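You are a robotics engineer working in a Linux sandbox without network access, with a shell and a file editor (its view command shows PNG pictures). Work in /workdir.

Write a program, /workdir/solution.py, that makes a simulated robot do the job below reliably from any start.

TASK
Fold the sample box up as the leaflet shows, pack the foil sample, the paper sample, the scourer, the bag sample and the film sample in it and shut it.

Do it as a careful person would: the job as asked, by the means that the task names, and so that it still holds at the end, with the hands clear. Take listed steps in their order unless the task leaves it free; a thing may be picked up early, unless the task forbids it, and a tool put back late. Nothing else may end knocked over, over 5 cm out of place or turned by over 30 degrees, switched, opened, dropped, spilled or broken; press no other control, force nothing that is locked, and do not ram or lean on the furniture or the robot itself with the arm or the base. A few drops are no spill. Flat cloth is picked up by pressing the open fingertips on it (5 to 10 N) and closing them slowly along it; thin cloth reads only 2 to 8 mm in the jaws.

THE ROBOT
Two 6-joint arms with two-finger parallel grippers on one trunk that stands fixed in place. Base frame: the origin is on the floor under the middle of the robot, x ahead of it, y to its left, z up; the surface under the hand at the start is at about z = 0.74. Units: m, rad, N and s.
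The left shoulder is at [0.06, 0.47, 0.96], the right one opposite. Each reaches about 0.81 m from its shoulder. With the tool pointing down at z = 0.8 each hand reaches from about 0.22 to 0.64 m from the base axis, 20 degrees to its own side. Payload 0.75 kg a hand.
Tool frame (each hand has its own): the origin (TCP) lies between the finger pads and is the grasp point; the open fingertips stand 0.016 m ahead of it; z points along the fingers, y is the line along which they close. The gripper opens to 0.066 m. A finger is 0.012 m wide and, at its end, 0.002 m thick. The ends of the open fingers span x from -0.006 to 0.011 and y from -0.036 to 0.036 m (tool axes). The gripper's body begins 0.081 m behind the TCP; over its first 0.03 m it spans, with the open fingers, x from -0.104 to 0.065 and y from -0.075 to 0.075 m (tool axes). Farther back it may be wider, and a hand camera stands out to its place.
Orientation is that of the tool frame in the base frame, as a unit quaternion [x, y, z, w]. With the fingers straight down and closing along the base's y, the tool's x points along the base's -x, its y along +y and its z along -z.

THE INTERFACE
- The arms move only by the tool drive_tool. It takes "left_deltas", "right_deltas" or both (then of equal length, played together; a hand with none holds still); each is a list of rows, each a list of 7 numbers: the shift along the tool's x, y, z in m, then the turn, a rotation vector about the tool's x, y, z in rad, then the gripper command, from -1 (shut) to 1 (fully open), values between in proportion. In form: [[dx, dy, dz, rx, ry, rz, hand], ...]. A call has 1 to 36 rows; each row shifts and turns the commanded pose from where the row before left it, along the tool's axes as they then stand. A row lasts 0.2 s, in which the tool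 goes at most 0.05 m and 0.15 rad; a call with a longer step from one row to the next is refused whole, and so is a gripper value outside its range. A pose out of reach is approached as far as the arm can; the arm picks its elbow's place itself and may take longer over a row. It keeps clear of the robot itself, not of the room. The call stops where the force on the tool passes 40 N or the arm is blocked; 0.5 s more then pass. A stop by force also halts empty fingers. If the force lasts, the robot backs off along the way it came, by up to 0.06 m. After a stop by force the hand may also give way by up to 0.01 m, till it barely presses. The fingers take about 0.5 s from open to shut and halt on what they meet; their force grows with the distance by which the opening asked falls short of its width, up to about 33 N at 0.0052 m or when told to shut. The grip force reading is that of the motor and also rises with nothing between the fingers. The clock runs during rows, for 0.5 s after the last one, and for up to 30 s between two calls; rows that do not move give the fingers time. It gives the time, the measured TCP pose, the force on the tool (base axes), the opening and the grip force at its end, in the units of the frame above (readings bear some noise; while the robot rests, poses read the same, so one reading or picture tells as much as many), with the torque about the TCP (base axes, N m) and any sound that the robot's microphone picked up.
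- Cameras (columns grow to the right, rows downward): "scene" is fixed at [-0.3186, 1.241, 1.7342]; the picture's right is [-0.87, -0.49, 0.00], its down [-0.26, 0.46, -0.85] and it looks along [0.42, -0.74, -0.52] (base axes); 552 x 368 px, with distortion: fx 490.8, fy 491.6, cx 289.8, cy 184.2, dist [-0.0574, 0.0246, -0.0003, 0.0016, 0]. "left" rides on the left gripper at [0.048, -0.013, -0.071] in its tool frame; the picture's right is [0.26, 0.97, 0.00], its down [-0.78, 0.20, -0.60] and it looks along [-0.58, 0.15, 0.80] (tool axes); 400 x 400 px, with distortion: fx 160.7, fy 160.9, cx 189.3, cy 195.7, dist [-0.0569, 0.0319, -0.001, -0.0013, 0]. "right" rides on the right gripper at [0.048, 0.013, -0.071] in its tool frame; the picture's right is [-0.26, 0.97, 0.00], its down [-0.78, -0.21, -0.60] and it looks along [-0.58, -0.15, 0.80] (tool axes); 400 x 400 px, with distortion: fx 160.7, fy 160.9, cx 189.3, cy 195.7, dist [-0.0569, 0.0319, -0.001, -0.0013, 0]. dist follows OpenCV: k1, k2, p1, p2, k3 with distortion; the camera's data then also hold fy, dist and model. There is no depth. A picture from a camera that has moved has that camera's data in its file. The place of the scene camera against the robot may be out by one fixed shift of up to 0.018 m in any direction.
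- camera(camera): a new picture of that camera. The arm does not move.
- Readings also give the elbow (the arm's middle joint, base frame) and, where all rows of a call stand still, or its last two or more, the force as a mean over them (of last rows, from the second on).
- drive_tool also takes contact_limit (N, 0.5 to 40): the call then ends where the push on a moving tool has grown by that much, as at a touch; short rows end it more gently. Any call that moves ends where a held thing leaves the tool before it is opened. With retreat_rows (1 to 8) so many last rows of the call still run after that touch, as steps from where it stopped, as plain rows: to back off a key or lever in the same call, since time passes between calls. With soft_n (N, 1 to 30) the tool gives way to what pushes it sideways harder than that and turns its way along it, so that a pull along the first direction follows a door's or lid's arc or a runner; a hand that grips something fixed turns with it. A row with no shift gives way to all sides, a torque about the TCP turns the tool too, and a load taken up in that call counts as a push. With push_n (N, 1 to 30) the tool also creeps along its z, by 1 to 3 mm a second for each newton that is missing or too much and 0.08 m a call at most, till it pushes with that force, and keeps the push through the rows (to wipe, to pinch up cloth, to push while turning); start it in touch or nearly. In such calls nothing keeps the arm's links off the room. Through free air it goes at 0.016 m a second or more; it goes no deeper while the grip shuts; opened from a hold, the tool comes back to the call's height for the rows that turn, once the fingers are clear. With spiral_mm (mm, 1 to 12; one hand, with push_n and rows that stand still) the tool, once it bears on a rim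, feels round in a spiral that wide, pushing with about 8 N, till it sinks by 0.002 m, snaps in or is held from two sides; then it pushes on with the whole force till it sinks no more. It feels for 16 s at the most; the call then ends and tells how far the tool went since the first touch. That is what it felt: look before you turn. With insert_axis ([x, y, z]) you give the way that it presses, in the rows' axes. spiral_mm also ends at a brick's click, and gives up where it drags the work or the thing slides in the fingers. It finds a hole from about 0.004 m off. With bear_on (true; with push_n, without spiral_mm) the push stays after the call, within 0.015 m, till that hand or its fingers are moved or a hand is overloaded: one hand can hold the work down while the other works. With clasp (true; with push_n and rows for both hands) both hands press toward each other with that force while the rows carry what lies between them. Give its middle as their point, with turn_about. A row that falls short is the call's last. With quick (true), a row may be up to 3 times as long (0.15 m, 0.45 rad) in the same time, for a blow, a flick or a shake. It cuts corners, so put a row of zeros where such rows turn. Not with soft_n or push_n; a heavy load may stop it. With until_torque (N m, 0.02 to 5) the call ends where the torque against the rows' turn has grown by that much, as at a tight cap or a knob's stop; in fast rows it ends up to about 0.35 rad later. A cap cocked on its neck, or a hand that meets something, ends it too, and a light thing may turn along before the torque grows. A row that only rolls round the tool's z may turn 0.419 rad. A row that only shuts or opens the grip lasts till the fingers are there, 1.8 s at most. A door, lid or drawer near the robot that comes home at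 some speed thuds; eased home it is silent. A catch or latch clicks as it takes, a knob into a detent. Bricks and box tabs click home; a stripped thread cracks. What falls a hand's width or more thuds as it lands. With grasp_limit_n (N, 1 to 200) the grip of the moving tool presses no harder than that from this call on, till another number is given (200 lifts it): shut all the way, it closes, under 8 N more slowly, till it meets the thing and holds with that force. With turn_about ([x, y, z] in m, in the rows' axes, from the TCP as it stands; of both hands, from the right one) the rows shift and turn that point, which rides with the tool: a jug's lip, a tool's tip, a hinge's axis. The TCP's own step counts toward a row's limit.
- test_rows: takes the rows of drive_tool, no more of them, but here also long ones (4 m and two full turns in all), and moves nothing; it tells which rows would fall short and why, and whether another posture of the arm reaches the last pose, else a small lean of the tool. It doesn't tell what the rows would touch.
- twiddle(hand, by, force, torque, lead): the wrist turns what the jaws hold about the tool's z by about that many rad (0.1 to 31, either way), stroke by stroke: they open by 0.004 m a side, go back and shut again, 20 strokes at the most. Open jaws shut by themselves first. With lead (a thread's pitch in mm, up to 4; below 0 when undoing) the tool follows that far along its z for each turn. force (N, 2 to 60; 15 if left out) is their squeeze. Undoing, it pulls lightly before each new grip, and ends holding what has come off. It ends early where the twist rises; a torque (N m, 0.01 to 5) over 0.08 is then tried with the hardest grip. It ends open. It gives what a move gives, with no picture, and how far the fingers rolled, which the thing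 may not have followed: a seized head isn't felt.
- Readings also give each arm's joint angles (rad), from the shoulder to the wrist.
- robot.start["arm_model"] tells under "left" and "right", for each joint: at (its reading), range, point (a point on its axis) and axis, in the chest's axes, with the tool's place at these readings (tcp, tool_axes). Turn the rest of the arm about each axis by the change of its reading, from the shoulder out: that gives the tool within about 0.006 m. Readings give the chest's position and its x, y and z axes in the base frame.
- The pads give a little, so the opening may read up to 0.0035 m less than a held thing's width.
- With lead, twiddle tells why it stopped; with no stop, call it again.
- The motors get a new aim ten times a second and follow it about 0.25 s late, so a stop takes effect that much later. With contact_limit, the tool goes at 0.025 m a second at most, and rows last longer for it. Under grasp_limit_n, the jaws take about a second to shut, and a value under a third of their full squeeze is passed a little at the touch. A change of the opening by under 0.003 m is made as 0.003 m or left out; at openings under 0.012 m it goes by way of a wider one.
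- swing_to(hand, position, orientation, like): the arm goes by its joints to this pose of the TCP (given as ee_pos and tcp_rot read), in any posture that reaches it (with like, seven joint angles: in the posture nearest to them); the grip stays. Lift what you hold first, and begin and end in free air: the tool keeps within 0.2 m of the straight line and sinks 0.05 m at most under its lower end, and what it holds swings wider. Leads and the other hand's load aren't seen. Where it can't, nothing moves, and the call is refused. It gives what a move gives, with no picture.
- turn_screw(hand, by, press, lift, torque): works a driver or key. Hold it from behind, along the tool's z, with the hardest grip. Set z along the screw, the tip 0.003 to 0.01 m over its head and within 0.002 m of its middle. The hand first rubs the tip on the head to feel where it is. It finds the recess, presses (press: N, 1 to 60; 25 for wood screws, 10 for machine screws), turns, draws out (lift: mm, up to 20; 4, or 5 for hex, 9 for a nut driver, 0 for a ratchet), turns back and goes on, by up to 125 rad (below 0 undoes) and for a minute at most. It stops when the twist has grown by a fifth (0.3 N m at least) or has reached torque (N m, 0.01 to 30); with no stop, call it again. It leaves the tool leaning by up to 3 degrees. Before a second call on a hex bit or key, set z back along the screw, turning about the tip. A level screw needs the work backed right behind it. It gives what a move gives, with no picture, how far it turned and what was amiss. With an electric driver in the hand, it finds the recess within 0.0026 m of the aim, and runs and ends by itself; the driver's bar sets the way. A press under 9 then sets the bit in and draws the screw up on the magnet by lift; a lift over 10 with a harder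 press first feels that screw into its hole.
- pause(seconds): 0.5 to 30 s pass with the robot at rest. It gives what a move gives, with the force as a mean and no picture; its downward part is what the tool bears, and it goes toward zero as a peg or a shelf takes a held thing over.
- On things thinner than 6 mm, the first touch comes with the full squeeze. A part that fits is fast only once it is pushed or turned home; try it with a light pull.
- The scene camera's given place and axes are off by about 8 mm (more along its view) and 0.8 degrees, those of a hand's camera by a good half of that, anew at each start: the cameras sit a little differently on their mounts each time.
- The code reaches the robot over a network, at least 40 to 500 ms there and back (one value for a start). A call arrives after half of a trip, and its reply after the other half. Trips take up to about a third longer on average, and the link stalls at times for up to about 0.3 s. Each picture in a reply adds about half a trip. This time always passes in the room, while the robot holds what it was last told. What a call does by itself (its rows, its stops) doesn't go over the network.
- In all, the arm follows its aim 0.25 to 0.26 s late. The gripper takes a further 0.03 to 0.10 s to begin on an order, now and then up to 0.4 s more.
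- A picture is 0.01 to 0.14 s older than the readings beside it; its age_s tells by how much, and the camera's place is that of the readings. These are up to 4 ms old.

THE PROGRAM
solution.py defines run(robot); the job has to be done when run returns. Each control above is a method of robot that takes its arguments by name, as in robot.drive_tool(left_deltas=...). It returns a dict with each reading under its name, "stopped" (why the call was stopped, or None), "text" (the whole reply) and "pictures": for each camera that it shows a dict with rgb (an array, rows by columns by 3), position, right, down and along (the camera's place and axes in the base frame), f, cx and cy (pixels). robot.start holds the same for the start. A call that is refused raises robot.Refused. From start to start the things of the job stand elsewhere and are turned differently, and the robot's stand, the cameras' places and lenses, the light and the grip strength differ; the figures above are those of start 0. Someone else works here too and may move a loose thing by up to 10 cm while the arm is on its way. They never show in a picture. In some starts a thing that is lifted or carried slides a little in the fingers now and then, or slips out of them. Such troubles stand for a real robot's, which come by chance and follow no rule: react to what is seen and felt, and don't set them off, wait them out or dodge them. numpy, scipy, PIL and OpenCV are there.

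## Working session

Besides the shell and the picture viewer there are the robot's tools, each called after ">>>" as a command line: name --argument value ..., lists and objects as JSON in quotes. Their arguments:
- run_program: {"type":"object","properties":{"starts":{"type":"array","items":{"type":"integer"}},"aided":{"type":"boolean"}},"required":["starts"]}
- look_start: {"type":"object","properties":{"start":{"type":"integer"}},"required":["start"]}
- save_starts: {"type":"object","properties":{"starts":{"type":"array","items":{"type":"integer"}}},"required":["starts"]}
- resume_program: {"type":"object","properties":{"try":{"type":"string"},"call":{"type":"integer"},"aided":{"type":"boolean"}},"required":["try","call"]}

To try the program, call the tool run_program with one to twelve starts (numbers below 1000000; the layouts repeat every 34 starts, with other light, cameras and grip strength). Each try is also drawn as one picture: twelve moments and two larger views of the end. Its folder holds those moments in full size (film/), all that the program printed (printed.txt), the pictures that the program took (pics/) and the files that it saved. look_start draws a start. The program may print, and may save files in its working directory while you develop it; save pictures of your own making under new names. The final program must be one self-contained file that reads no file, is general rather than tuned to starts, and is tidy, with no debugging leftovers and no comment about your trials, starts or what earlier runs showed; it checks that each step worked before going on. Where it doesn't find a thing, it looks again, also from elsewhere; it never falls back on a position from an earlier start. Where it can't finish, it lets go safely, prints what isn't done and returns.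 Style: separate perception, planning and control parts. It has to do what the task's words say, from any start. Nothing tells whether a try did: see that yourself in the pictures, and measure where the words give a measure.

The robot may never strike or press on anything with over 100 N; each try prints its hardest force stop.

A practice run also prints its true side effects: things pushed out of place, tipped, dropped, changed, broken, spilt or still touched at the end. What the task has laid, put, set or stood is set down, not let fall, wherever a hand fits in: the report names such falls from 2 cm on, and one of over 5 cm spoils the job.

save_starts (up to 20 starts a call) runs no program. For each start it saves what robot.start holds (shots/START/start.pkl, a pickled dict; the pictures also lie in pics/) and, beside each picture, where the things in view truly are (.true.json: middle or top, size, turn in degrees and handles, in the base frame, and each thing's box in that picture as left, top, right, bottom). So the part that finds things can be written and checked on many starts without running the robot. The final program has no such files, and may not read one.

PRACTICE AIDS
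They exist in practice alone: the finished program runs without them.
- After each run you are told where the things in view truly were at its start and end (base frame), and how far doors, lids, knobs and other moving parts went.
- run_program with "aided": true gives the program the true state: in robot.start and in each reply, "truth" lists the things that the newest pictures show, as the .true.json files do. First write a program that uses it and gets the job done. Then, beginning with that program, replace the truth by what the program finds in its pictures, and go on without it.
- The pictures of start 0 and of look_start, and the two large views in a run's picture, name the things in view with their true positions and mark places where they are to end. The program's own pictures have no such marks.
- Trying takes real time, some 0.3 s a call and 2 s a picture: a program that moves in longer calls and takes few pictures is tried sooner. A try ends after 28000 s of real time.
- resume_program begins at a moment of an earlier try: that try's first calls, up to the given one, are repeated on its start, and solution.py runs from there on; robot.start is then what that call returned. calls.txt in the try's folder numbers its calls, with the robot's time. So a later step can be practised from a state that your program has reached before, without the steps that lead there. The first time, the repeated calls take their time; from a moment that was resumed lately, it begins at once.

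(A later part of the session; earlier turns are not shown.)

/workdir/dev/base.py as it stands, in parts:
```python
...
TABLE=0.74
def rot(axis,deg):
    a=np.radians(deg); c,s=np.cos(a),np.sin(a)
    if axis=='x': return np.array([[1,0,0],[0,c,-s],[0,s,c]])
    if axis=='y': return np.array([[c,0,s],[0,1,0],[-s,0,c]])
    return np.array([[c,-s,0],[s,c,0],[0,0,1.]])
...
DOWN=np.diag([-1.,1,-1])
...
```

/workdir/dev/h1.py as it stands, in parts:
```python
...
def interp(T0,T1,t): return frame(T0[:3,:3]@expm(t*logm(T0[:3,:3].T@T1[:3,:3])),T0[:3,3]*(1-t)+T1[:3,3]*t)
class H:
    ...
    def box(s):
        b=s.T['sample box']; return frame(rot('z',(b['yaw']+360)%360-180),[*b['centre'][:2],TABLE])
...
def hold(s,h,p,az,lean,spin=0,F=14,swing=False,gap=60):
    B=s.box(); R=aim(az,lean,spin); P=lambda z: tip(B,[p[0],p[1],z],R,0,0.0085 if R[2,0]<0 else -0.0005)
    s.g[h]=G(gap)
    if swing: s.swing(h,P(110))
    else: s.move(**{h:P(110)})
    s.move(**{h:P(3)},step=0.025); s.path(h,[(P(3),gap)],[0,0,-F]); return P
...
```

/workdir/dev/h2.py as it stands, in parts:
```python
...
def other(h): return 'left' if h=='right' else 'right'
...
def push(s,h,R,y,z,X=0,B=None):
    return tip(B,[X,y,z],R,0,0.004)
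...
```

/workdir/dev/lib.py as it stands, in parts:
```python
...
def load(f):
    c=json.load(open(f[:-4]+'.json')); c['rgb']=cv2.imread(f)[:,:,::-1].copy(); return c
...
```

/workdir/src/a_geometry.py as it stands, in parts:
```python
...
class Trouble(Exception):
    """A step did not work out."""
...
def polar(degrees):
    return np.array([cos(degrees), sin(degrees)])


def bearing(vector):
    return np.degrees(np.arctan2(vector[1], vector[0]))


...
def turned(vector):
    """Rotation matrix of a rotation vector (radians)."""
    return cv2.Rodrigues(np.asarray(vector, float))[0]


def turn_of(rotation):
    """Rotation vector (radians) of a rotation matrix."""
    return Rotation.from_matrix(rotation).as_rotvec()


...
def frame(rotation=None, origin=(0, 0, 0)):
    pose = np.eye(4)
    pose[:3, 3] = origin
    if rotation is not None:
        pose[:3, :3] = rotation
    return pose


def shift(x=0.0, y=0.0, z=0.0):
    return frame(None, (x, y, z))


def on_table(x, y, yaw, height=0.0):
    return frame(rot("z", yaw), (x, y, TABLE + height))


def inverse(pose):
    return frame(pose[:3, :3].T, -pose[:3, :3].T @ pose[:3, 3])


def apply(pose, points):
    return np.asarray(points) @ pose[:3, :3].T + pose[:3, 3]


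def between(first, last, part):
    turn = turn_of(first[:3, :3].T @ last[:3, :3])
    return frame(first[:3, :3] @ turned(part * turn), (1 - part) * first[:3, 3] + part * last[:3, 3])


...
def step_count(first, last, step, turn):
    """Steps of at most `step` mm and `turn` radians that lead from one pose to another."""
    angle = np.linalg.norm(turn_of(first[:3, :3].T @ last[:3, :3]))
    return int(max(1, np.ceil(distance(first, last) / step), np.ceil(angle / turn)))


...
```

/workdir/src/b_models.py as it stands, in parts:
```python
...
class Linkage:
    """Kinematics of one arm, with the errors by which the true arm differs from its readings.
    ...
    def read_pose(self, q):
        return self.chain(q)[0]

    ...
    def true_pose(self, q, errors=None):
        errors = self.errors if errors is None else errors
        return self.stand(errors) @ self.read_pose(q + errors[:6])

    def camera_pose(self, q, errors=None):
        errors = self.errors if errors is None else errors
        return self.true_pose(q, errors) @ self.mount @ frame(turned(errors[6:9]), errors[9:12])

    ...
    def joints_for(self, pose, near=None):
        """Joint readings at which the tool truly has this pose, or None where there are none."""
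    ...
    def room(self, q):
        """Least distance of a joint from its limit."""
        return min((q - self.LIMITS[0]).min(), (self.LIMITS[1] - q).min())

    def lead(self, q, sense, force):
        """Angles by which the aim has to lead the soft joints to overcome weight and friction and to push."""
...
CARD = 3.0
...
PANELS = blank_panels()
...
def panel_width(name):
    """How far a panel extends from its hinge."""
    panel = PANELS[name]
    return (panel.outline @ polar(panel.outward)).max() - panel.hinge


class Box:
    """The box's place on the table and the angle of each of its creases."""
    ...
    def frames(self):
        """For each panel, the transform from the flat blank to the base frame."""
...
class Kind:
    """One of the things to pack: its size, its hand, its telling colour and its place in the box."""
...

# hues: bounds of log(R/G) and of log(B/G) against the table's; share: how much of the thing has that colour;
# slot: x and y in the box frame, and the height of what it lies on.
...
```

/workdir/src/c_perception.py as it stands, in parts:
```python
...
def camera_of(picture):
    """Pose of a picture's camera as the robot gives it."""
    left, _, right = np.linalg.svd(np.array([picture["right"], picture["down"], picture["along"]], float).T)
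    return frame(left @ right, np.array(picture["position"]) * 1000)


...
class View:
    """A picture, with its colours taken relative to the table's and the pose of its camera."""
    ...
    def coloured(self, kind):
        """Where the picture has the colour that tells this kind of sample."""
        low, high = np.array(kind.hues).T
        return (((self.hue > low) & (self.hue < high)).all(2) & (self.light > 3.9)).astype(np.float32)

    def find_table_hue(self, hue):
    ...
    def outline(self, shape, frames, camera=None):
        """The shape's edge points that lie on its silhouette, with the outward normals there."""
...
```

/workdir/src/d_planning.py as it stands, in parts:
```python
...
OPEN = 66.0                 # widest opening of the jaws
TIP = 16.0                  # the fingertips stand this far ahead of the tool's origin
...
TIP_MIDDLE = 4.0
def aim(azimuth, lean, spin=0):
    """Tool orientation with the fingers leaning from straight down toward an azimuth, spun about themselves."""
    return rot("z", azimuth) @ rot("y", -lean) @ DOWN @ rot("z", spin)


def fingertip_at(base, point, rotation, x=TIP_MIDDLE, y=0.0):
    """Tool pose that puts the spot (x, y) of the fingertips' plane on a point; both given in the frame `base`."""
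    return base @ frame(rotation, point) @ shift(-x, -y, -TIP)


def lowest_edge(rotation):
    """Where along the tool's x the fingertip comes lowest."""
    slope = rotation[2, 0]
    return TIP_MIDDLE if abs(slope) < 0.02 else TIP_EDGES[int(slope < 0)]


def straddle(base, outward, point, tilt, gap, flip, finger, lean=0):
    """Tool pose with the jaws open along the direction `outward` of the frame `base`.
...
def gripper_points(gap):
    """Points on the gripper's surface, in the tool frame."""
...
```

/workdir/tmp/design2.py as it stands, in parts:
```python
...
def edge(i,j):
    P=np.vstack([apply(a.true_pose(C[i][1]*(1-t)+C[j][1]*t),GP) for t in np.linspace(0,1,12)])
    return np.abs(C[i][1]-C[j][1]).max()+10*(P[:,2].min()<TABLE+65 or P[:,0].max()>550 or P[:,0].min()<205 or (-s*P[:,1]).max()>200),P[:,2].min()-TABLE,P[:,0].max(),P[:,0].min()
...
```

View /workdir/tmp/a.png

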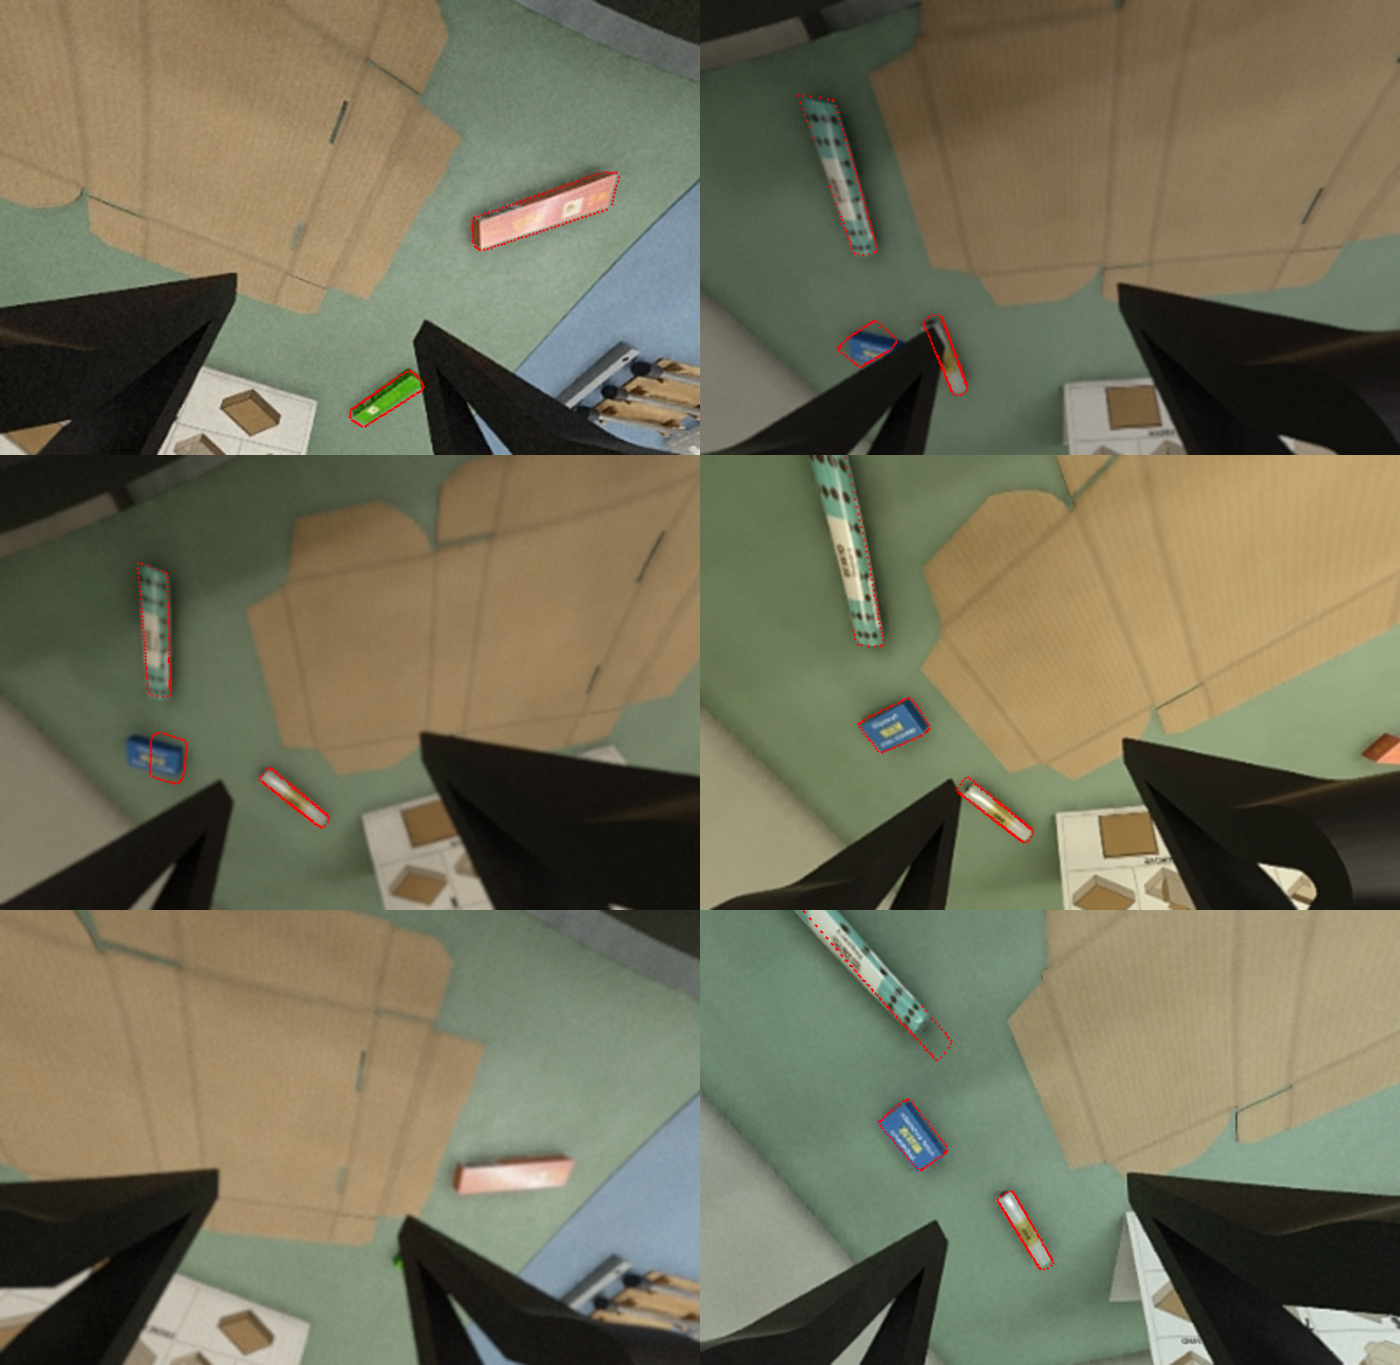

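```bash
cd /workdir; python3 - <<'E'
s=open('src/b_models.py').read()
a=s.index('# hues: bounds'); s=s[:a]+'''# hues: bounds (low, high, low, high) of log(R/G) and log(B/G) against the table's; share: how much of the
# thing has that colour; slot: x and y in the box frame, and the height of what it lies on there.
KINDS = [
    Kind("foil sample", (140, 34, 22), False, "left", [(0.40, 1.6, -0.9, 0.3), (0.2, 0.4, 0.02, 0.3)], 0.5, (62, -6, CARD)),
    Kind("paper sample", (140, 34, 22), False, "left", [(-1.2, 0.02, -3.0, -0.25)], 0.4, (19, -6, CARD)),
    Kind("scourer", (70, 42, 22), False, "right", [(-1.6, 0.05, 0.36, 2.0)], 0.4, (41, -20, CARD + 22)),
    Kind("bag sample", (135, 26, 26), True, "right", [(-0.9, -0.10, 0.05, 0.34)], 0.2, (-25, -6, CARD)),
    Kind("film sample", (135, 26, 26), True, "right", [(0.10, 0.42, -2.5, -0.30)], 0.08, (-64, -6, CARD)),
]


'''
open('src/b_models.py','w').write(s)
s=open('src/c_perception.py').read()
s=s.replace('''        low, high = np.array(kind.hues).T
        return (((self.hue > low) & (self.hue < high)).all(2) & (self.light > 3.9)).astype(np.float32)
''','''        within = [((self.hue > bounds[::2]) & (self.hue < bounds[1::2])).all(2) for bounds in kind.hues]
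        return (np.any(within, 0) & (self.light > 3.9)).astype(np.float32)
''')
open('src/c_perception.py','w').write(s)
E
cat >> src/d_planning.py <<'E'
Obstacle = namedtuple("Obstacle", "pose low high")
Grip = namedtuple("Grip", "cost take held")
Carry = namedtuple("Carry", "cost take put target")

FURNITURE = [Obstacle(np.eye(4), (-500, -1000, 0), (1500, 1000, TABLE)),          # the table
             Obstacle(np.eye(4), (-500, -1000, 0), (175, 1000, 865)),             # the robot's platform
             Obstacle(np.eye(4), (0, 380, 0), (150, 560, 1020)),                  # its shoulders
             Obstacle(np.eye(4), (0, -560, 0), (150, -380, 1020)),
             Obstacle(np.eye(4), (610, -170, 0), (900, 110, TABLE + 200))]        # where the leaflet stands
REACH = 582.0               # farthest that a wrist goes from its shoulder
GRIP_DEPTH = 15.0           # how far the fingertips reach down a sample's sides


def box_obstacles(box):
    """The box's panels; the outer walls are thickened outward so that no point slips through them."""
    thin = ("floor", "wall top", "inner wall")
    return [Obstacle(pose, (*panel.outline.min(0), 0 if name in thin or "ear" in name else -20), (*panel.outline.max(0), CARD))
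            for pose, (name, panel) in zip(box.frames(), PANELS.items())]


def sample_obstacle(kind, pose):
    return Obstacle(pose, -kind.size / 2, kind.size / 2)


def clearances(points, obstacles):
    """Each point's distance from the nearest obstacle; below zero inside one."""
    least = np.full(len(points), np.inf)
    for pose, low, high in obstacles:
        local = apply(inverse(pose), points)
        beyond = np.maximum(low - local, local - high)
        least = np.minimum(least, np.linalg.norm(np.maximum(beyond, 0), axis=1) + np.minimum(beyond.max(1), 0))
    return least


def gripper_fits(pose, gap, obstacles):
    points = gripper_points(gap)
    return (clearances(apply(pose, points), obstacles) > np.where(points[:, 2] > -50, 0.5, 10)).all()


def above(arm, pose, height):
    """The pose raised, and drawn toward the shoulder as far as the arm's reach asks."""
    raised = shift(z=height) @ pose
    inward = (arm.shoulder - raised[:3, 3]) * [1, 1, 0]
    excess = max(0.0, arm.stretch(raised) - max(arm.stretch(pose), 560))
    return shift(*inward / np.linalg.norm(inward) * 1.1 * excess) @ raised


def strain(arm, pose):
    """How awkward a pose is for an arm: 0 where it is easy, infinite where it is out of reach."""
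    stretch = arm.stretch(pose)
    if stretch > REACH:
        return np.inf
    postures = [arm.joints_for(pose), arm.joints_for(above(arm, pose, 140))]
    if any(q is None or q[4] < 0.25 or arm.room(q) < 0.12 for q in postures):
        return np.inf
    return max(0.0, stretch - 535) / 12


def grips(kind, rough):
    """Ways to take a sample across its width, as tool poses in its frame: when taking and once it is held.

    Rough grips come askew or off the middle, so that the sample turns into line as the jaws shut.
    """
    slants = itertools.product((0, -10, 10, -18, 18), (0, -15, 15, -28, 28), (0, -25, 25)) if rough else [(0, 0, 0)]
    for (tilt, skew, offset), spin, lean in itertools.product(slants, (0, 180), range(-48, 49, 6 + 6 * rough)):
        if abs(offset) < kind.length / 4:
            square = aim(0, lean, spin)
            point = (offset + 5 * sin(lean), 0, kind.height / 2 - GRIP_DEPTH - (kind.height - 22))
            held = fingertip_at(np.eye(4), point, square, lowest_edge(square))
            take = shift(z=25 * abs(sin(tilt)) - 3 * bool(tilt)) @ frame(rot("z", skew) @ rot("x", tilt)) @ held
            yield Grip(abs(lean) / 15 + abs(tilt) / 4 + abs(skew) / 8 + abs(offset) / 12, take, held)


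def opening_for(kind):
    """The jaws' opening for coming down over a sample."""
    return min(OPEN, kind.width + 30)


def plan_carry(arm, kind, source, targets, obstacles, rough=False):
    """The easiest way to take a sample at one pose and set it down at one of several; None if there is none."""
    takes = sorted(((grip.cost + strain(arm, source @ grip.take), grip) for grip in grips(kind, rough)), key=lambda t: t[0])
    best = Carry(np.inf, None, None, None)
    for cost, grip in takes:
        if cost >= best.cost:
            break
        if not gripper_fits(source @ grip.take, opening_for(kind), obstacles):
            continue
        for target in targets:
            put = target @ grip.held
            total = cost + strain(arm, put)
            if total < best.cost and gripper_fits(put, kind.width + 3, obstacles):
                best = Carry(total, source @ grip.take, put, target)
    return best if best.take is not None else None


def footprint(kind, place):
    """Points along a lying sample's middle plane, on the table."""
    grid = np.mgrid[-0.5:0.51:0.125, -0.5:0.51:0.5, 0:1].reshape(3, -1).T
    return apply(on_table(*place), grid * kind.size)


def in_the_way(kind, place, route):
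    """Whether a sample lies where the flat blank passes on a route of places, or too near where it stops."""
    points = footprint(kind, place)
    passes = [(first + (last - first) * part, 12) for first, last in zip(route, route[1:]) for part in np.linspace(0, 1, 6)]
    for box_place, margin in passes + [(stop, 36) for stop in route[1:]]:
        panels = [obstacle._replace(low=(*obstacle.low[:2], -20)) for obstacle in box_obstacles(Box(box_place))]
        if clearances(points, panels).min() < margin:
            return True
    return False


def parking_places(arm, kind, near, others, route, count=6):
    """Free places within easy reach where a sample may wait, the nearest first."""
    side = -arm.sign
    rows = np.arange(300, 471, 20) if side > 0 else np.arange(400, 621, 20)
    places = [np.array(place, float) for place in itertools.product(np.arange(340, 541, 20), side * rows, (0, 180))]
    places.sort(key=lambda place: np.linalg.norm(place[:2] - np.clip(near[:2], [360, -560], [480, 440])))
    free = (place for place in places
            if clearances(footprint(kind, place), others).min() > 42 and not in_the_way(kind, place, route))
    return list(itertools.islice(free, count))


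E
cat > src/e_control.py <<'E'
# ======================================================================================================
# Control
# ======================================================================================================

class Slipped(Trouble):
    """The thing that was carried has left the fingers."""


class Link:
    """The connection to the robot, with its newest readings."""

    def __init__(self, robot):
        self.robot, self.readings = robot, dict(robot.start)

    def call(self, control, **arguments):
        try:
            reply = getattr(self.robot, control)(**arguments)
        except self.robot.Refused as refusal:
            raise Trouble(f"{control} was refused: {refusal}")
        self.readings.update(reply)
        return reply

    def heard(self, sound):
        return any(line.startswith("heard") and sound in line for line in self.readings["text"].split("\n"))


class Arm(Linkage):
    """Moves one arm to true poses, making up for its errors, its softness and its friction."""

    def __init__(self, hand, link):
        super().__init__(hand)
        self.hand, self.link = hand, link
        self.mount = inverse(self.reported) @ camera_of(link.readings["pictures"][hand])
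        self.command = self.reported        # the pose that the robot has been told
        self.opening = OPEN                 # the gap that it has been told
        self.sense = np.zeros(6)            # which way each joint last went
        self.carrying = False
        self.restart()

    def restart(self):
        """Takes the arm's present pose as its goal, with no push."""
        self.goal, self.aimed = self.pose, self.joints
        self.push, self.trim = np.zeros(3), np.zeros(6)

    def reading(self, name):
        return np.array(self.link.readings[f"{self.hand}_{name}"], float)

    @property
    def joints(self):
        return np.delete(self.reading("joint angles"), 2)

    @property
    def reported(self):
        return frame(Rotation.from_quat(self.reading("tcp_rot")).as_matrix(), self.reading("ee_pos") * 1000)

    @property
    def pose(self):
        return self.true_pose(self.joints)

    @property
    def gap(self):
        return float(self.reading("finger_gap")) * 1000

    def fingertip(self, base, side=0):
        """Where the tip of one finger (side 1 or -1 of the tool's y) is, in the frame `base`."""
        return apply(inverse(base) @ self.pose, [TIP_MIDDLE, side * (self.gap + 1) / 2, TIP])

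    def photograph(self, table_hue=None):
        """A view from the hand's camera, and the joint readings at which it was taken."""
        picture = self.link.call("camera", camera=self.hand)["pictures"][self.hand]
        q = Linkage(self.hand).joints_for(camera_of(picture) @ inverse(self.mount), self.joints)
        q = self.joints if q is None else q
        return View(picture, self.camera_pose(q), table_hue), q

    def solve(self, pose, near):
        q = self.joints_for(pose, near)
        if q is None:
            raise Trouble(f"the {self.hand} hand cannot reach {np.round(pose[:3, 3])}")
        return q

    def swing(self, pose):
        """Goes through free air to a pose by the joints."""
        q = self.solve(pose, None)
        command, sense = self.read_pose(q), np.sign(q - self.joints)
        reply = self.link.call("swing_to", hand=self.hand, position=(command[:3, 3] / 1000).tolist(),
                               orientation=Rotation.from_matrix(command[:3, :3]).as_quat().tolist(),
                               like=np.insert(q, 2, 0).tolist())
        if reply["stopped"]:
            self.command = self.reported
            raise Trouble(reply["stopped"])
        self.restart()
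        self.command, self.goal, self.aimed, self.sense = command, pose, q, sense

    def commands_for(self, poses, anew=False):
        """The poses to tell the robot for these true ones; with `anew`, first the one for the present goal."""
        commands = []
        for pose in poses:
            q = self.solve(pose, self.aimed)
            self.sense = np.clip(self.sense + (q - self.aimed) / 0.0015, -1, 1)
            for joints in [self.aimed, q] if anew and not commands else [q]:
                commands.append(self.read_pose(joints + self.lead(joints, self.sense, self.push) + self.trim))
            self.goal, self.aimed = pose, q
        return commands

    def move(self, *poses, gap=None, **options):
        """Goes along straight lines through poses."""
        self.opening = self.opening if gap is None else gap
        move_together({self: poses}, **options)

    def follow(self, stations, press=None, wait=0, **options):
        """Goes through (pose, gap) stations, one row each; `press` sets the downward push from now on."""
        if press is not None:
            self.push = -press * UP
        rows = list(zip(self.commands_for([pose for pose, _ in stations]), [gap for _, gap in stations]))
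        drive({self: rows + rows[-1:] * wait}, **options)

    def stay(self, gap=None, **options):
        """Keeps the goal while the gap or the push changes."""
        self.follow([(self.goal, self.opening if gap is None else gap)], **options)

    def correct(self, gain=0.8):
        """Lets the next moves make up for how far the joints now lag their aim."""
        self.trim = self.trim + gain * (self.aimed - self.joints)
        self.aimed = self.joints

    def relax(self):
        self.trim = np.zeros(6)

    def descend(self, *poses):
        """Comes down through poses, correcting the lag at each but the last."""
        for k, pose in enumerate(poses):
            if k:
                self.correct()
            self.move(pose, step=6 if k else 25)

    def rise(self, height):
        """Stops pushing and lifts the hand."""
        if self.push.any():
            self.stay(press=0)
        self.move(above(self, self.goal, height))

    def glide(self, pose):
        """Goes by the joints to a pose without sinking on the way, slowly enough for a carried thing."""
        first, last = self.aimed, self.solve(pose, self.aimed)
        floor = min(self.goal[2, 3], pose[2, 3])
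        count = int(np.ceil(np.abs(last - first).max() / 0.12)) + 1
        poses = [self.true_pose(first + (last - first) * part) for part in np.linspace(0, 1, count + 1)[1:]]
        self.move(*(above(self, pose, max(0.0, floor - pose[2, 3])) for pose in poses), step=40, turn=0.14)


def move_together(routes, step=28, turn=0.1, **options):
    """Takes one or both arms along straight lines through equally many poses."""
    paths = {arm: [arm.goal] for arm in routes}
    for poses in zip(*routes.values()):
        count = max(step_count(paths[arm][-1], pose, step, turn) for arm, pose in zip(routes, poses))
        for arm, pose in zip(routes, poses):
            paths[arm] += [between(paths[arm][-1], pose, (k + 1) / count) for k in range(count)]
    drive({arm: [(command, arm.opening) for command in arm.commands_for(path[1:], anew=True)]
           for arm, path in paths.items()}, **options)


def rows_between(first, last, count, gap):
    """Rows of drive_tool that lead from one commanded pose to another."""
    turn, move = turn_of(first[:3, :3].T @ last[:3, :3]) / count, (last - first)[:3, 3] / count / 1000
    grip = np.clip(2 * gap / OPEN - 1, -1, 1)
    return [np.r_[move @ first[:3, :3] @ turned(k * turn), turn, grip].tolist() for k in range(count)]


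def drive(plans, **options):
    """Sends each arm's (command, gap) stations to the robot, in as few calls as they fit."""
    arms, stations = list(plans), list(zip(*plans.values()))
    while stations:
        rows, ends, commands = {arm: [] for arm in arms}, [0], [arm.command for arm in arms]
        for station in stations:
            count = max(step_count(command, pose, 48, 0.145) for command, (pose, _) in zip(commands, station))
            if ends[-1] and ends[-1] + count > 36:
                break
            for arm, command, (pose, gap) in zip(arms, commands, station):
                rows[arm] += rows_between(command, pose, count, gap)
            commands, sent = [pose for pose, _ in station], station
            ends.append(ends[-1] + count)
        reply = arms[0].link.call("drive_tool", **{f"{arm.hand}_deltas": rows[arm] for arm in arms}, **options)
        problem = reply["stopped"] or next((line for line in reply["text"].split("\n") if "out of reach" in line), None)
        for arm, (command, gap) in zip(arms, sent):
            arm.command, arm.opening = arm.reported if problem else command, gap
        done = len(ends) - 1
        if problem and "held thing" not in problem:
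            raise Trouble(problem)
        if problem and any(arm.carrying for arm in arms):
            raise Slipped(problem)
        if problem:
            row = re.search(r"row (\d+)", problem)
            done = int(np.searchsorted(ends, int(row.group(1)))) - 1 if row else done
        stations = stations[done:]


E
```

```text
(no output)
```

```bash
cd /workdir; cat > src/e_moves.py <<'E'
# ------------------------------------------------------------------------------------------------------
# Moves on the box
# ------------------------------------------------------------------------------------------------------

Hold = namedtuple("Hold", "spot azimuth lean spin force gap")


def hold_down(arm, box, hold):
    """Presses the fingertips on the card so that the box stays put while the other hand works."""
    rotation = aim(hold.azimuth, hold.lean, hold.spin)
    high, low = (fingertip_at(box.pose, (*hold.spot, z), rotation, lowest_edge(rotation)) for z in (110, CARD))
    arm.swing(high)
    arm.move(low, gap=hold.gap, step=25)
    arm.stay(press=hold.force)


def drag(box, place, spots):
    """Slides the box to a place with each arm's open fingertips pressed on its spot."""
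    def at(part, spot, z=CARD):
        return fingertip_at(on_table(*(box.place + (place - box.place) * part)), (*spot, z), DOWN)

    for arm, spot in spots.items():
        arm.swing(at(0, spot, 90))
        arm.opening = OPEN
    move_together({arm: [at(0, spot)] for arm, spot in spots.items()})
    for arm in spots:
        arm.push = -10 * UP
    move_together({arm: [arm.goal] for arm in spots})
    routes = {arm: [shift(*(arm.pose - arm.goal)[:2, 3]) @ at(part, spot) for part in (0.25, 0.5, 0.75, 1)]
              for arm, spot in spots.items()}
    move_together(routes, step=12, turn=0.04)
    for _ in range(2):
        lags = {arm: (route[-1] - arm.pose)[:2, 3] for arm, route in routes.items()}
        if max(np.linalg.norm(lag) for lag in lags.values()) > 4:
            move_together({arm: [shift(*np.clip(lag, -10, 10)) @ arm.goal] for arm, lag in lags.items()}, step=8)
    for arm in spots:
        arm.restart()
    move_together({arm: [arm.goal, shift(z=2) @ arm.goal, shift(z=90) @ arm.goal] for arm in spots})


def lift(arm, box, name, along, flip, top, inset=None, squeeze=8):
    """Breaks the crease of a flat panel: one finger presses beside the crease, the other levers up the edge."""
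    panel, width = PANELS[name], panel_width(name)
    inset = OPEN - 2 - width if inset is None else inset
    span = inset + width
    wide, tight, level = span + 2, span - 14, -2.8

    def at(z, tilt, gap=span):
        return straddle(box.pose, panel.outward, (panel.hinge - inset, along, z), tilt, gap, flip, -1)

    arm.swing(at(100, level, wide))
    arm.opening = wide
    arm.descend(*(at(z, level, wide) for z in (20, 9, CARD)))
    arm.stay(press=22)
    arm.follow([(at(CARD, level), tight)], wait=4, grasp_limit_n=0.65 * squeeze)
    for _ in range(2):
        if arm.reading("grasp_force") < 2.5:
            arm.stay(wait=2)
    for tilts in ([-1, 1, 3, 5, 7.5, 10, 12.5, 15], range(18, 31, 3), range(33, top + 1, 3)):
        arm.follow([(at(CARD + 2 * sin(max(tilt, 0)), tilt), tight) for tilt in tilts], grasp_limit_n=squeeze)
        if arm.gap < tight + 2:
            break
    arm.follow([(at(z, tilts[-1]), gap) for z, gap in ((6, tight), (10, tight), (14, OPEN), (20, OPEN), (30, OPEN))], press=0)
    arm.move(at(90, 0))


class Scoop:
    """Poses for turning a panel over with the outer finger of the open hand, and the first part of that move."""

    def __init__(self, arm, box, name, along, flip, lean=0):
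        self.arm, self.box, self.name, self.along, self.flip, self.lean = arm, box, name, along, flip, lean
        self.panel, self.width = PANELS[name], panel_width(name)

    def at(self, out, up, tilt=-5):
        point = (self.panel.hinge + out, self.along, up)
        return straddle(self.box.pose, self.panel.outward, point, tilt, OPEN, self.flip, 1, self.lean)

    def around(self, angle, radius):
        return self.at(radius * cos(angle), radius * sin(angle) + CARD / 2)

    def angle(self):
        """The panel's angle, from where the finger is."""
        out, _, up = self.arm.fingertip(self.box.pose @ frame(rot("z", self.panel.outward)), self.flip)
        arm = np.array([out - self.panel.hinge, up - CARD / 2])
        return bearing(arm) + np.degrees(2.5 / np.linalg.norm(arm))

    def get_behind(self, height):
        self.arm.swing(self.at(self.width + 8, 90))
        self.arm.opening = OPEN
        self.arm.descend(self.at(self.width + 8, max(25, height + 15)), self.at(self.width + 8, height))

    def start(self):
        """Slides the finger under the raised edge and takes the panel up to 60 degrees."""
        now, width = self.box.angles[self.name], self.width
        low = np.clip(width * sin(now) - 13, 2, 0.54 * width)
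        self.get_behind(low)
        self.arm.move(*(self.at(width * cos(angle) - 5, np.clip(width * sin(angle) - 13, low, 0.54 * width))
                        for angle in (now, 25, 35, 45, 60) if angle >= now), step=8)
        self.arm.correct(0.6)


def overfold(arm, box, name, along, flip, top, lean=0):
    """Turns a lifted panel far over, so that it springs back to about upright."""
    scoop = Scoop(arm, box, name, along, flip, lean)
    size = scoop.width / 55.4
    scoop.start()
    arm.move(*(scoop.at(out * size, up * size) for out, up in ((0, 32), (-20, 37), (-33, 30))), step=15)
    for _ in range(4):
        if scoop.angle() < top - 2.5:
            arm.correct()
            arm.move(scoop.around(top - 3, 44 * size), step=10)
    arm.relax()
    arm.move(scoop.at(-22 * size, 42 * size), scoop.at(8, 44 * size), scoop.at(14, 95), step=25)


def crease_flap(arm, box, top):
    """Turns the lifted flap only just past upright: it has to keep its spring to hold the lid shut."""
    scoop = Scoop(arm, box, "flap", 0, -1)
    scoop.start()
    arm.move(scoop.at(2, 32), scoop.around(top - 4, 36), step=12)
    for _ in range(2):
        if scoop.angle() < top - 4:
            arm.correct()
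            arm.move(arm.goal, step=10)
    arm.relax()
    arm.move(scoop.at(10, 40), scoop.at(34, 44), scoop.at(38, 95), step=25)


def ear_direction(name, angle):
    """The direction in which an ear of an upright side points."""
    return np.array([-ENDS[name.split()[0]] * sin(angle), np.sign(PANELS[name].outward) * cos(angle), 0])


def ear_root(name):
    return np.array([ENDS[name.split()[0]] * 109, np.sign(PANELS[name].outward) * 85.6, 0])


def twist_ear(arm, box, name, top=162):
    """Pinches an ear from above and turns it far inward, so that it springs back to square."""
    now, depth = box.angles[name], 39
    outward = depth * cos(box.angles[PANELS[name].parent]) * np.sign(ear_root(name)) * [1, 0, 0]

    def at(angle, z, flip, offset=0):
        along = ear_direction(name, max(angle, -15))
        x, fingers = flip * (cos(12) * along + sin(12) * UP), sin(12) * along - cos(12) * UP
        point = ear_root(name) + offset + 42 * ear_direction(name, angle) + z * UP
        return fingertip_at(box.pose, point, np.array([x, np.cross(fingers, x), fingers]).T)

    def room(flip):
        postures = [arm.joints_for(at(angle, depth, flip)) for angle in np.linspace(now, top, 20)]
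        if any(q is None for q in postures):
            return -1
        return Linkage.LIMITS[1, 5] - np.abs(np.unwrap([q[5] for q in postures])).max()

    def turn(first, last):
        angles = np.linspace(first, last, int(abs(last - first) / 7.5) + 2)[1:]
        arm.move(*(at(angle, depth, flip) for angle in angles), turn=0.14)

    flip = 1 if room(1) > 0.1 else -1
    arm.swing(at(now, 100, flip, outward))
    arm.opening = 40
    arm.descend(at(now, 62, flip, outward), at(now, depth, flip, outward))
    arm.stay(gap=0, wait=3, grasp_limit_n=30)
    for first, last in ((now, 120), (120, top)):
        turn(first, last)
        arm.correct(0.5)
    turn(top, 90)
    arm.relax()
    arm.stay(gap=30, wait=2)
    arm.move(at(90, 100, flip))


def push_ear(arm, box, name, top=160):
    """Pushes a back ear that stands a little proud further in with the shut fingers."""
    rotation = aim(90 - 48 * ENDS[name.split()[0]], 36)

    def at(angle, z=38):
        point = ear_root(name) + 42 * ear_direction(name, angle) + 5 * ear_direction(name, angle - 90) + z * UP
        return fingertip_at(box.pose, point, rotation)

    arm.swing(at(55, 100))
    arm.move(at(55, 55), gap=0)
    arm.correct()
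    arm.move(*map(at, (55, 80, 100, 120, 140, top - 5)), step=15)
    for _ in range(2):
        arm.correct()
        arm.move(at(top), step=10)
    arm.relax()
    arm.move(*map(at, (140, 110, 80, 62)), at(62, 100))


def front_slope(box):
    """The inner wall's angle to the table."""
    return sum(box.angles[name] for name in ("front wall", "wall top", "inner wall"))


def turn_inner_wall(arm, box):
    """Turns the lifted inner wall over to beyond upright."""
    scoop, now = Scoop(arm, box, "inner wall", 0, 1), front_slope(box)
    width, at = scoop.width, scoop.at
    low = max(width * sin(now) - 11, 2)
    scoop.get_behind(low)
    arm.move(at(width * cos(now) - 8, low),
             *(at(width * cos(angle) - 10, max(low, width * sin(angle) - 9)) for angle in range(25, 66, 10) if angle > now),
             at(-2, 38, 5), at(-14, 35, 14), at(-24, 28, 14), step=8)
    arm.relax()
    arm.move(at(-10, 40, 5), at(20, 40), at(28, 95), step=25)


def hoist_front_wall(arm, box, top=58):
    """Pinches the standing inner wall and pulls it up and over, which breaks the front wall's crease."""
    now, slope = box.angles["front wall"], front_slope(box)

    def at(wall, inner, out=32):
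        y, z = np.array([89, CARD / 2]) + 62 * polar(wall) + out * polar(inner)
        return straddle(box.pose, 90, (y, 0, z), inner - 90, -1, 1, -1)

    arm.swing(shift(z=20) @ at(now, slope, 76))
    arm.move(at(now, slope, 76), at(now, slope, 38), gap=44)
    arm.correct()
    arm.follow([(at(now, slope), 0)], wait=5, grasp_limit_n=12)
    arm.move(*(at(wall, slope + 0.8 * (wall - now)) for wall in np.linspace(now, top, 6)[1:]), step=15)
    arm.follow([(at(top / 2, slope + top / 2 - now), gap) for gap in (0, OPEN)], wait=2)
    arm.move(at(0.4 * top, slope + 0.4 * top - now, 76))


def roll_front_wall(arm, box, along=-55):
    """Stands the front wall up with one finger behind it, and shuts the jaws to roll the inner wall down inside."""
    now = box.angles["front wall"]

    def at(y, z, tilt=-12, gap=OPEN):
        return straddle(box.pose, 90, (y, along, z), tilt, gap, 1, 1)

    def behind(angle, press):
        y, z = np.array([89, CARD / 2]) + 63 * polar(angle) + CARD / 2 * polar(angle - 90)
        return y - 11 * min(0.21, cos(angle) / sin(angle)) - press, max(z - 11, 2)

    def jaws(angle, height, crease=(89, 63.5), squeeze=0, out=0):
        span = np.array([90.5, height]) - (crease - 45 * polar(angle) + CARD / 2 * polar(angle + 90))
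        gap = np.linalg.norm(span)
        return at(91.5 + out, height, min(bearing(span), 3), gap), max(gap - squeeze, 0)

    y, z = behind(now, -12)
    arm.swing(at(y + 18, 105))
    arm.move(at(y + 18, 95), at(y + 14, z + 30), at(y, z), gap=OPEN)
    arm.correct()
    arm.move(*(at(*behind(angle, press), tilt) for angle, press, tilt in
               ((now, 3, -12), (35, 5, -12), (48, 6, -16), (60, 7, -26), (72, 7, -38)) if angle >= now), step=8)
    for _ in range(3):
        arm.correct()
        arm.move(at(96, 53, -50), step=6)
        if arm.fingertip(box.pose, 1)[1] < 99:
            break
    arm.follow([jaws(angle, z, out=5) for angle, z in ((-38, 53), (-28, 51), (-18, 48), (-8, 43))], press=4, grasp_limit_n=60)
    arm.correct()
    arm.follow([jaws(0, 37, out=5), jaws(10, 30, out=4), jaws(20, 23, out=3), jaws(28, 17, (88, 63), out=3)])
    arm.correct(0.6)
    arm.follow([jaws(35, 13, (87.5, 63), 0, 2), jaws(42, 13, (87, 62.5), 2, 2), jaws(50, 13, (86.5, 62), 3, 1)], wait=1)
    arm.follow([jaws(57, 13, (86, 61.5), 4), jaws(65, 13, (85, 60.5), 5), jaws(72, 13, (84, 59.5), 6),
                jaws(80, 13, (83, 58), 8), jaws(90, 13, (82.3, 57), 10)], wait=4)


def latch_front_wall(pincher, presser, box):
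    """With the rolled wall pinched by one hand, presses its top with the other. Tells whether the tabs clicked."""
    rotation = aim(86, 80)

    def at(z):
        return fingertip_at(box.pose, (-69, 94, z), rotation, TIP_EDGES[1])

    presser.swing(shift(-20, -50, 30) @ at(100))
    presser.opening = 0
    presser.descend(at(85), at(70), at(64))
    pincher.stay(gap=9, press=6, wait=3, grasp_limit_n=200)
    clicked = pincher.link.heard("click")
    for force in (8, 14, 20, 25, 30):
        if not clicked:
            presser.follow([(at(60), 0)], press=force, wait=2)
            clicked = presser.link.heard("click")
    for _ in range(3):
        if not clicked:
            pincher.follow([(shift(z=-2) @ pincher.goal, 9)], press=10, wait=2)
            clicked = pincher.link.heard("click")
    pincher.stay(gap=20, press=0, wait=3)
    presser.follow([(shift(z=20) @ presser.goal, 0)], press=0, wait=2)
    presser.move(shift(0, -50, 80) @ presser.goal)
    pincher.rise(100)
    return clicked


def lid_point(angle, out, up=0.0):
    """y and z of a point on the lid, `out` from its crease, with the back wall raised first and then the lid turned."""
    return np.array([-89, CARD / 2]) + 55 * polar(180 - min(angle, 90)) + out * polar(180 - angle) + up * polar(90 - angle)


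def hoist_back_wall(arm, box, top=62):
    """Pinches the near wing and pulls the lid up by it, which breaks the back wall's crease."""
    now = box.angles["back wall"]

    def at(angle, up=28):
        return box.pose @ frame(aim(90, 15 + 11 * angle / top - angle, 180), (-104.4, *lid_point(angle, 52, up)))

    arm.swing(at(now, 110))
    arm.opening = 36
    arm.descend(at(now, 72), at(now, 50), at(now, 31))
    arm.correct()
    arm.follow([(at(now), 0)], wait=7, grasp_limit_n=12)
    for angles in np.split(np.linspace(now, top, 7)[1:], 2):
        arm.move(*map(at, angles), step=25)
        arm.correct(0.6)
    arm.relax()
    arm.move(at(0.68 * top), at(0.35 * top))
    arm.stay(gap=36, wait=2)
    arm.move(at(0.35 * top, 110))


def shut_lid(tucker, raiser, box):
    """One hand raises the lid from behind and lowers it; the other steadies the box, then tucks the flap in."""
    def lid(angle):
        y, z = lid_point(angle, np.interp(angle, [10, 40, 95], [138, 115, 60]), -CARD)
        gap = np.interp(angle, [40, 85], [0, OPEN])
        tilt = min(56, np.degrees(np.arccos(np.clip((y + 91.5) / 67, -1, 1)))) if angle > 90 else 56
        return straddle(box.pose, 90, (y, 0, z), tilt, gap, 1, 1), gap

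    def finger(y, z):
        return fingertip_at(box.pose, (0, y, z), aim(-85, 72))

    def flap(angle, out):
        return finger(*lid_point(155, 168) + out * polar(25 - angle) + 4 * polar(115 - angle))

    tucker.swing(finger(100, 110))
    tucker.opening = 0
    tucker.descend(finger(78, 85), finger(78, 72), finger(78, 63))
    tucker.follow([(finger(78, 62), 0)], press=12)

    first = box.angles["back wall"] - 8
    under = lid(first)[0]
    raiser.swing(shift(0, -90, 100) @ under)
    raiser.move(shift(0, -70, 20) @ under, under, gap=0)
    raiser.follow([lid(angle) for angle in np.linspace(first, 90, 17)[1:]])
    raiser.follow([lid(angle) for angle in range(95, 141, 5)])
    raiser.correct()
    raiser.follow([lid(angle) for angle in np.linspace(140, 155, 5)[1:]])

    tucker.follow([(finger(78, 64), 0)], press=0)
    tucker.move(finger(100, 72), finger(132, 84), finger(128, 125), flap(25, 36))
    tucker.correct()
    tucker.move(*(flap(angle, 31) for angle in (50, 65, 80, 92, 105)), step=10)
    tucker.correct(0.7)
    move_together({tucker: [finger(73, 90), finger(74, 80), finger(76, 71)],
                   raiser: [lid(angle)[0] for angle in (161, 166, 171)]}, step=6)
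    tucker.move(finger(110, 78))

    raiser.follow([lid(angle) for angle in (173, 176, 179)])
    raiser.follow([lid(180)], press=8, wait=2)
    raiser.follow([lid(178)], press=0)
    raiser.move(shift(0, -20, 70) @ lid(180)[0])
    tucker.rise(60)


E
python3 - <<'E'
import pickle
L=pickle.load(open('/workdir/runs/076_start8/log.pkl','rb')); print([(e[4],e[0],[k for k in e[1] if 'deltas' in k or k=='hand']) for e in L if 168<=e[4]<=176])
E
cat runs/076_start8/out.txt | cut -c1-190; tail -12 runs/078_start8/out.txt | cut -c1-190
```

```text
[(168, 'drive_tool', ['left_deltas']), (169, 'drive_tool', ['left_deltas']), (170, 'drive_tool', ['left_deltas']), (171, 'drive_tool', ['left_deltas']), (172, 'drive_tool', ['right_deltas']), (173, 'drive_tool', ['right_deltas']), (174, 'swing_to', ['hand']), (175, 'drive_tool', ['right_deltas']), (176, 'drive_tool', ['right_deltas'])]
#154 120 t278 [416 34 1 -2/0] fw=-0 wt=10 iw=110 l(2 101 23) g66 F(-14 18 8) ap28
#155 off t280 [416 34 1 -2/0] fw=1 wt=1 iw=56 l(-3 147 76) g66 F(9 -7 -7) ap120
#158 grip t286 [416 34 1 -2/0] fw=1 wt=1 iw=56 l(2 166 28) g9 F(-13 4 5) ap185
#159 up t289 [415 34 3 -1/1] fw=48 wt=2 iw=54 l(4 118 83) g2 F(-16 19 -1) ap59
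#161 off t293 [415 34 1 -1/0] fw=20 wt=1 iw=56 l(3 158 99) g66 F(16 -9 -4) ap138
#164 72 B[106.  46.] t299 [415 33 1 -1/0] fw=69 wt=1 iw=56 ls=82 rs=84 lfe=85 rfe=82? l(57 79 67) g66 F(17 -7 -9) ap94
#165 85 B[98. 53.] t301 [415 33 1 -1/0] fw=80 wt=1 iw=56 ls=82 rs=83 lfe=88 rfe=82? l(54 76 78) g66 F(4 1 3) ap93
#166 A0 f0 B[96. 45.] t302 [415 33 1 -1/0] fw=82 wt=5 iw=81 ls=82 rs=83 lfe=88 rfe=82? l(53 73 60) g53 F(-16 11 4) ap90
#167 A1 f6 B[91. 26.] t304 [415 33 1 -1/0] fw=85 wt=7 iw=101 ls=82 rs=83 lfe=90 rfe=82? l(55 69 40) g52 F(-7 6 15) ap88
STOP stopped in row 4 (left hand): the held thing left the tool;  []
#169 A2 f3 B[89. 16.] t308 [415 33 1 -1/0] fw=90 wt=16 iw=124 ls=86 rs=86 lfe=90 rfe=82? l(55 73 24) g35 F(-14 9 4) ap85
#170 A4 f18 B[89. 21.] t310 [418 32 2 -1/0] fw=90 wt=51 iw=124 ls=87 rs=87 lfe=90 rfe=82? l(55 83 21) g11 F(-19 17 4) ap43
#171 pinch f18/8 t312 [418 31 2 -1/0] fw=90 wt=58 iw=122 r(-2 -49 6) g4 F(0 -0 0) ap42
#177 on f18/8 t323 [419 31 2 -1/0] fw=90 wt=59 iw=120 r(-70 99 69) g0 F(-6 -6 7) ap29
#178 F10 f18/8 t325 [419 31 2 -1/0] fw=90 wt=59 iw=120 r(-72 98 64) g0 F(-4 -4 11) ap30
#179 F15 f18/8 t326 [419 31 2 -1/0] fw=90 wt=60 iw=120 r(-72 99 64) g0 F(1 -0 15) ap31
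#180 F20 f18/8 t327 [419 31 2 -1/0] fw=90 wt=60 iw=120 r(-72 99 64) g0 F(-3 -0 21) ap31
#181 F25 f19/8 t329 [419 31 2 -1/0] fw=90 wt=60 iw=119 r(-72 98 64) g0 F(-2 -0 25) ap31
#182 F30 f18/8 t330 [419 31 2 -1/0] fw=90 wt=61 iw=118 r(-71 98 63) g0 F(1 3 30) ap31
#178 on f18/8.4 t324 [419 31 2 -1/0] fw=90 wt=59 iw=120 r(-69 94 69) g0 F(-9 -12 9) ap35
#179 pinch f6/10.5 t325 [419 32 2 -1/0] fw=90 wt=56 iw=121 r(-69 93 70) g0 F(-8 -11 8) ap36
#180 F8 f5/10.3 t327 [419 31 2 -1/0] fw=90 wt=57 iw=120 r(-68 93 66) g0 F(-9 -10 14) ap37
#181 F14 f4/10.0 t328 [419 32 2 -1/0] fw=90 wt=58 iw=120 r(-68 92 66) g0 F(-7 -11 16) ap37
#182 F20 f4/9.7 t329 [419 32 2 -1/0] fw=90 wt=61 iw=118 r(-68 92 65) g0 F(-6 -8 22) ap37
#183 F25 f4/9.7 t331 [419 32 2 -1/0] fw=90 wt=75 iw=105 r(-68 92 64) g0 F(-1 -2 26) ap37
#184 F30 f4/9.7 t332 [419 32 2 -1/0] fw=90 wt=81 iw=99 r(-68 92 63) g0 F(-2 -3 32) ap37 heard: click, click
#185 open f0/19.7 t334 [419 32 2 -1/0] fw=90 wt=88 iw=91 r(-68 91 62) g0 F(-1 -3 32) ap39
#186 off f0/19.7 t336 [418 29 2 -1/0] fw=90 wt=88 iw=91 r(-67 95 82) g0 F(4 4 -10) ap35
```

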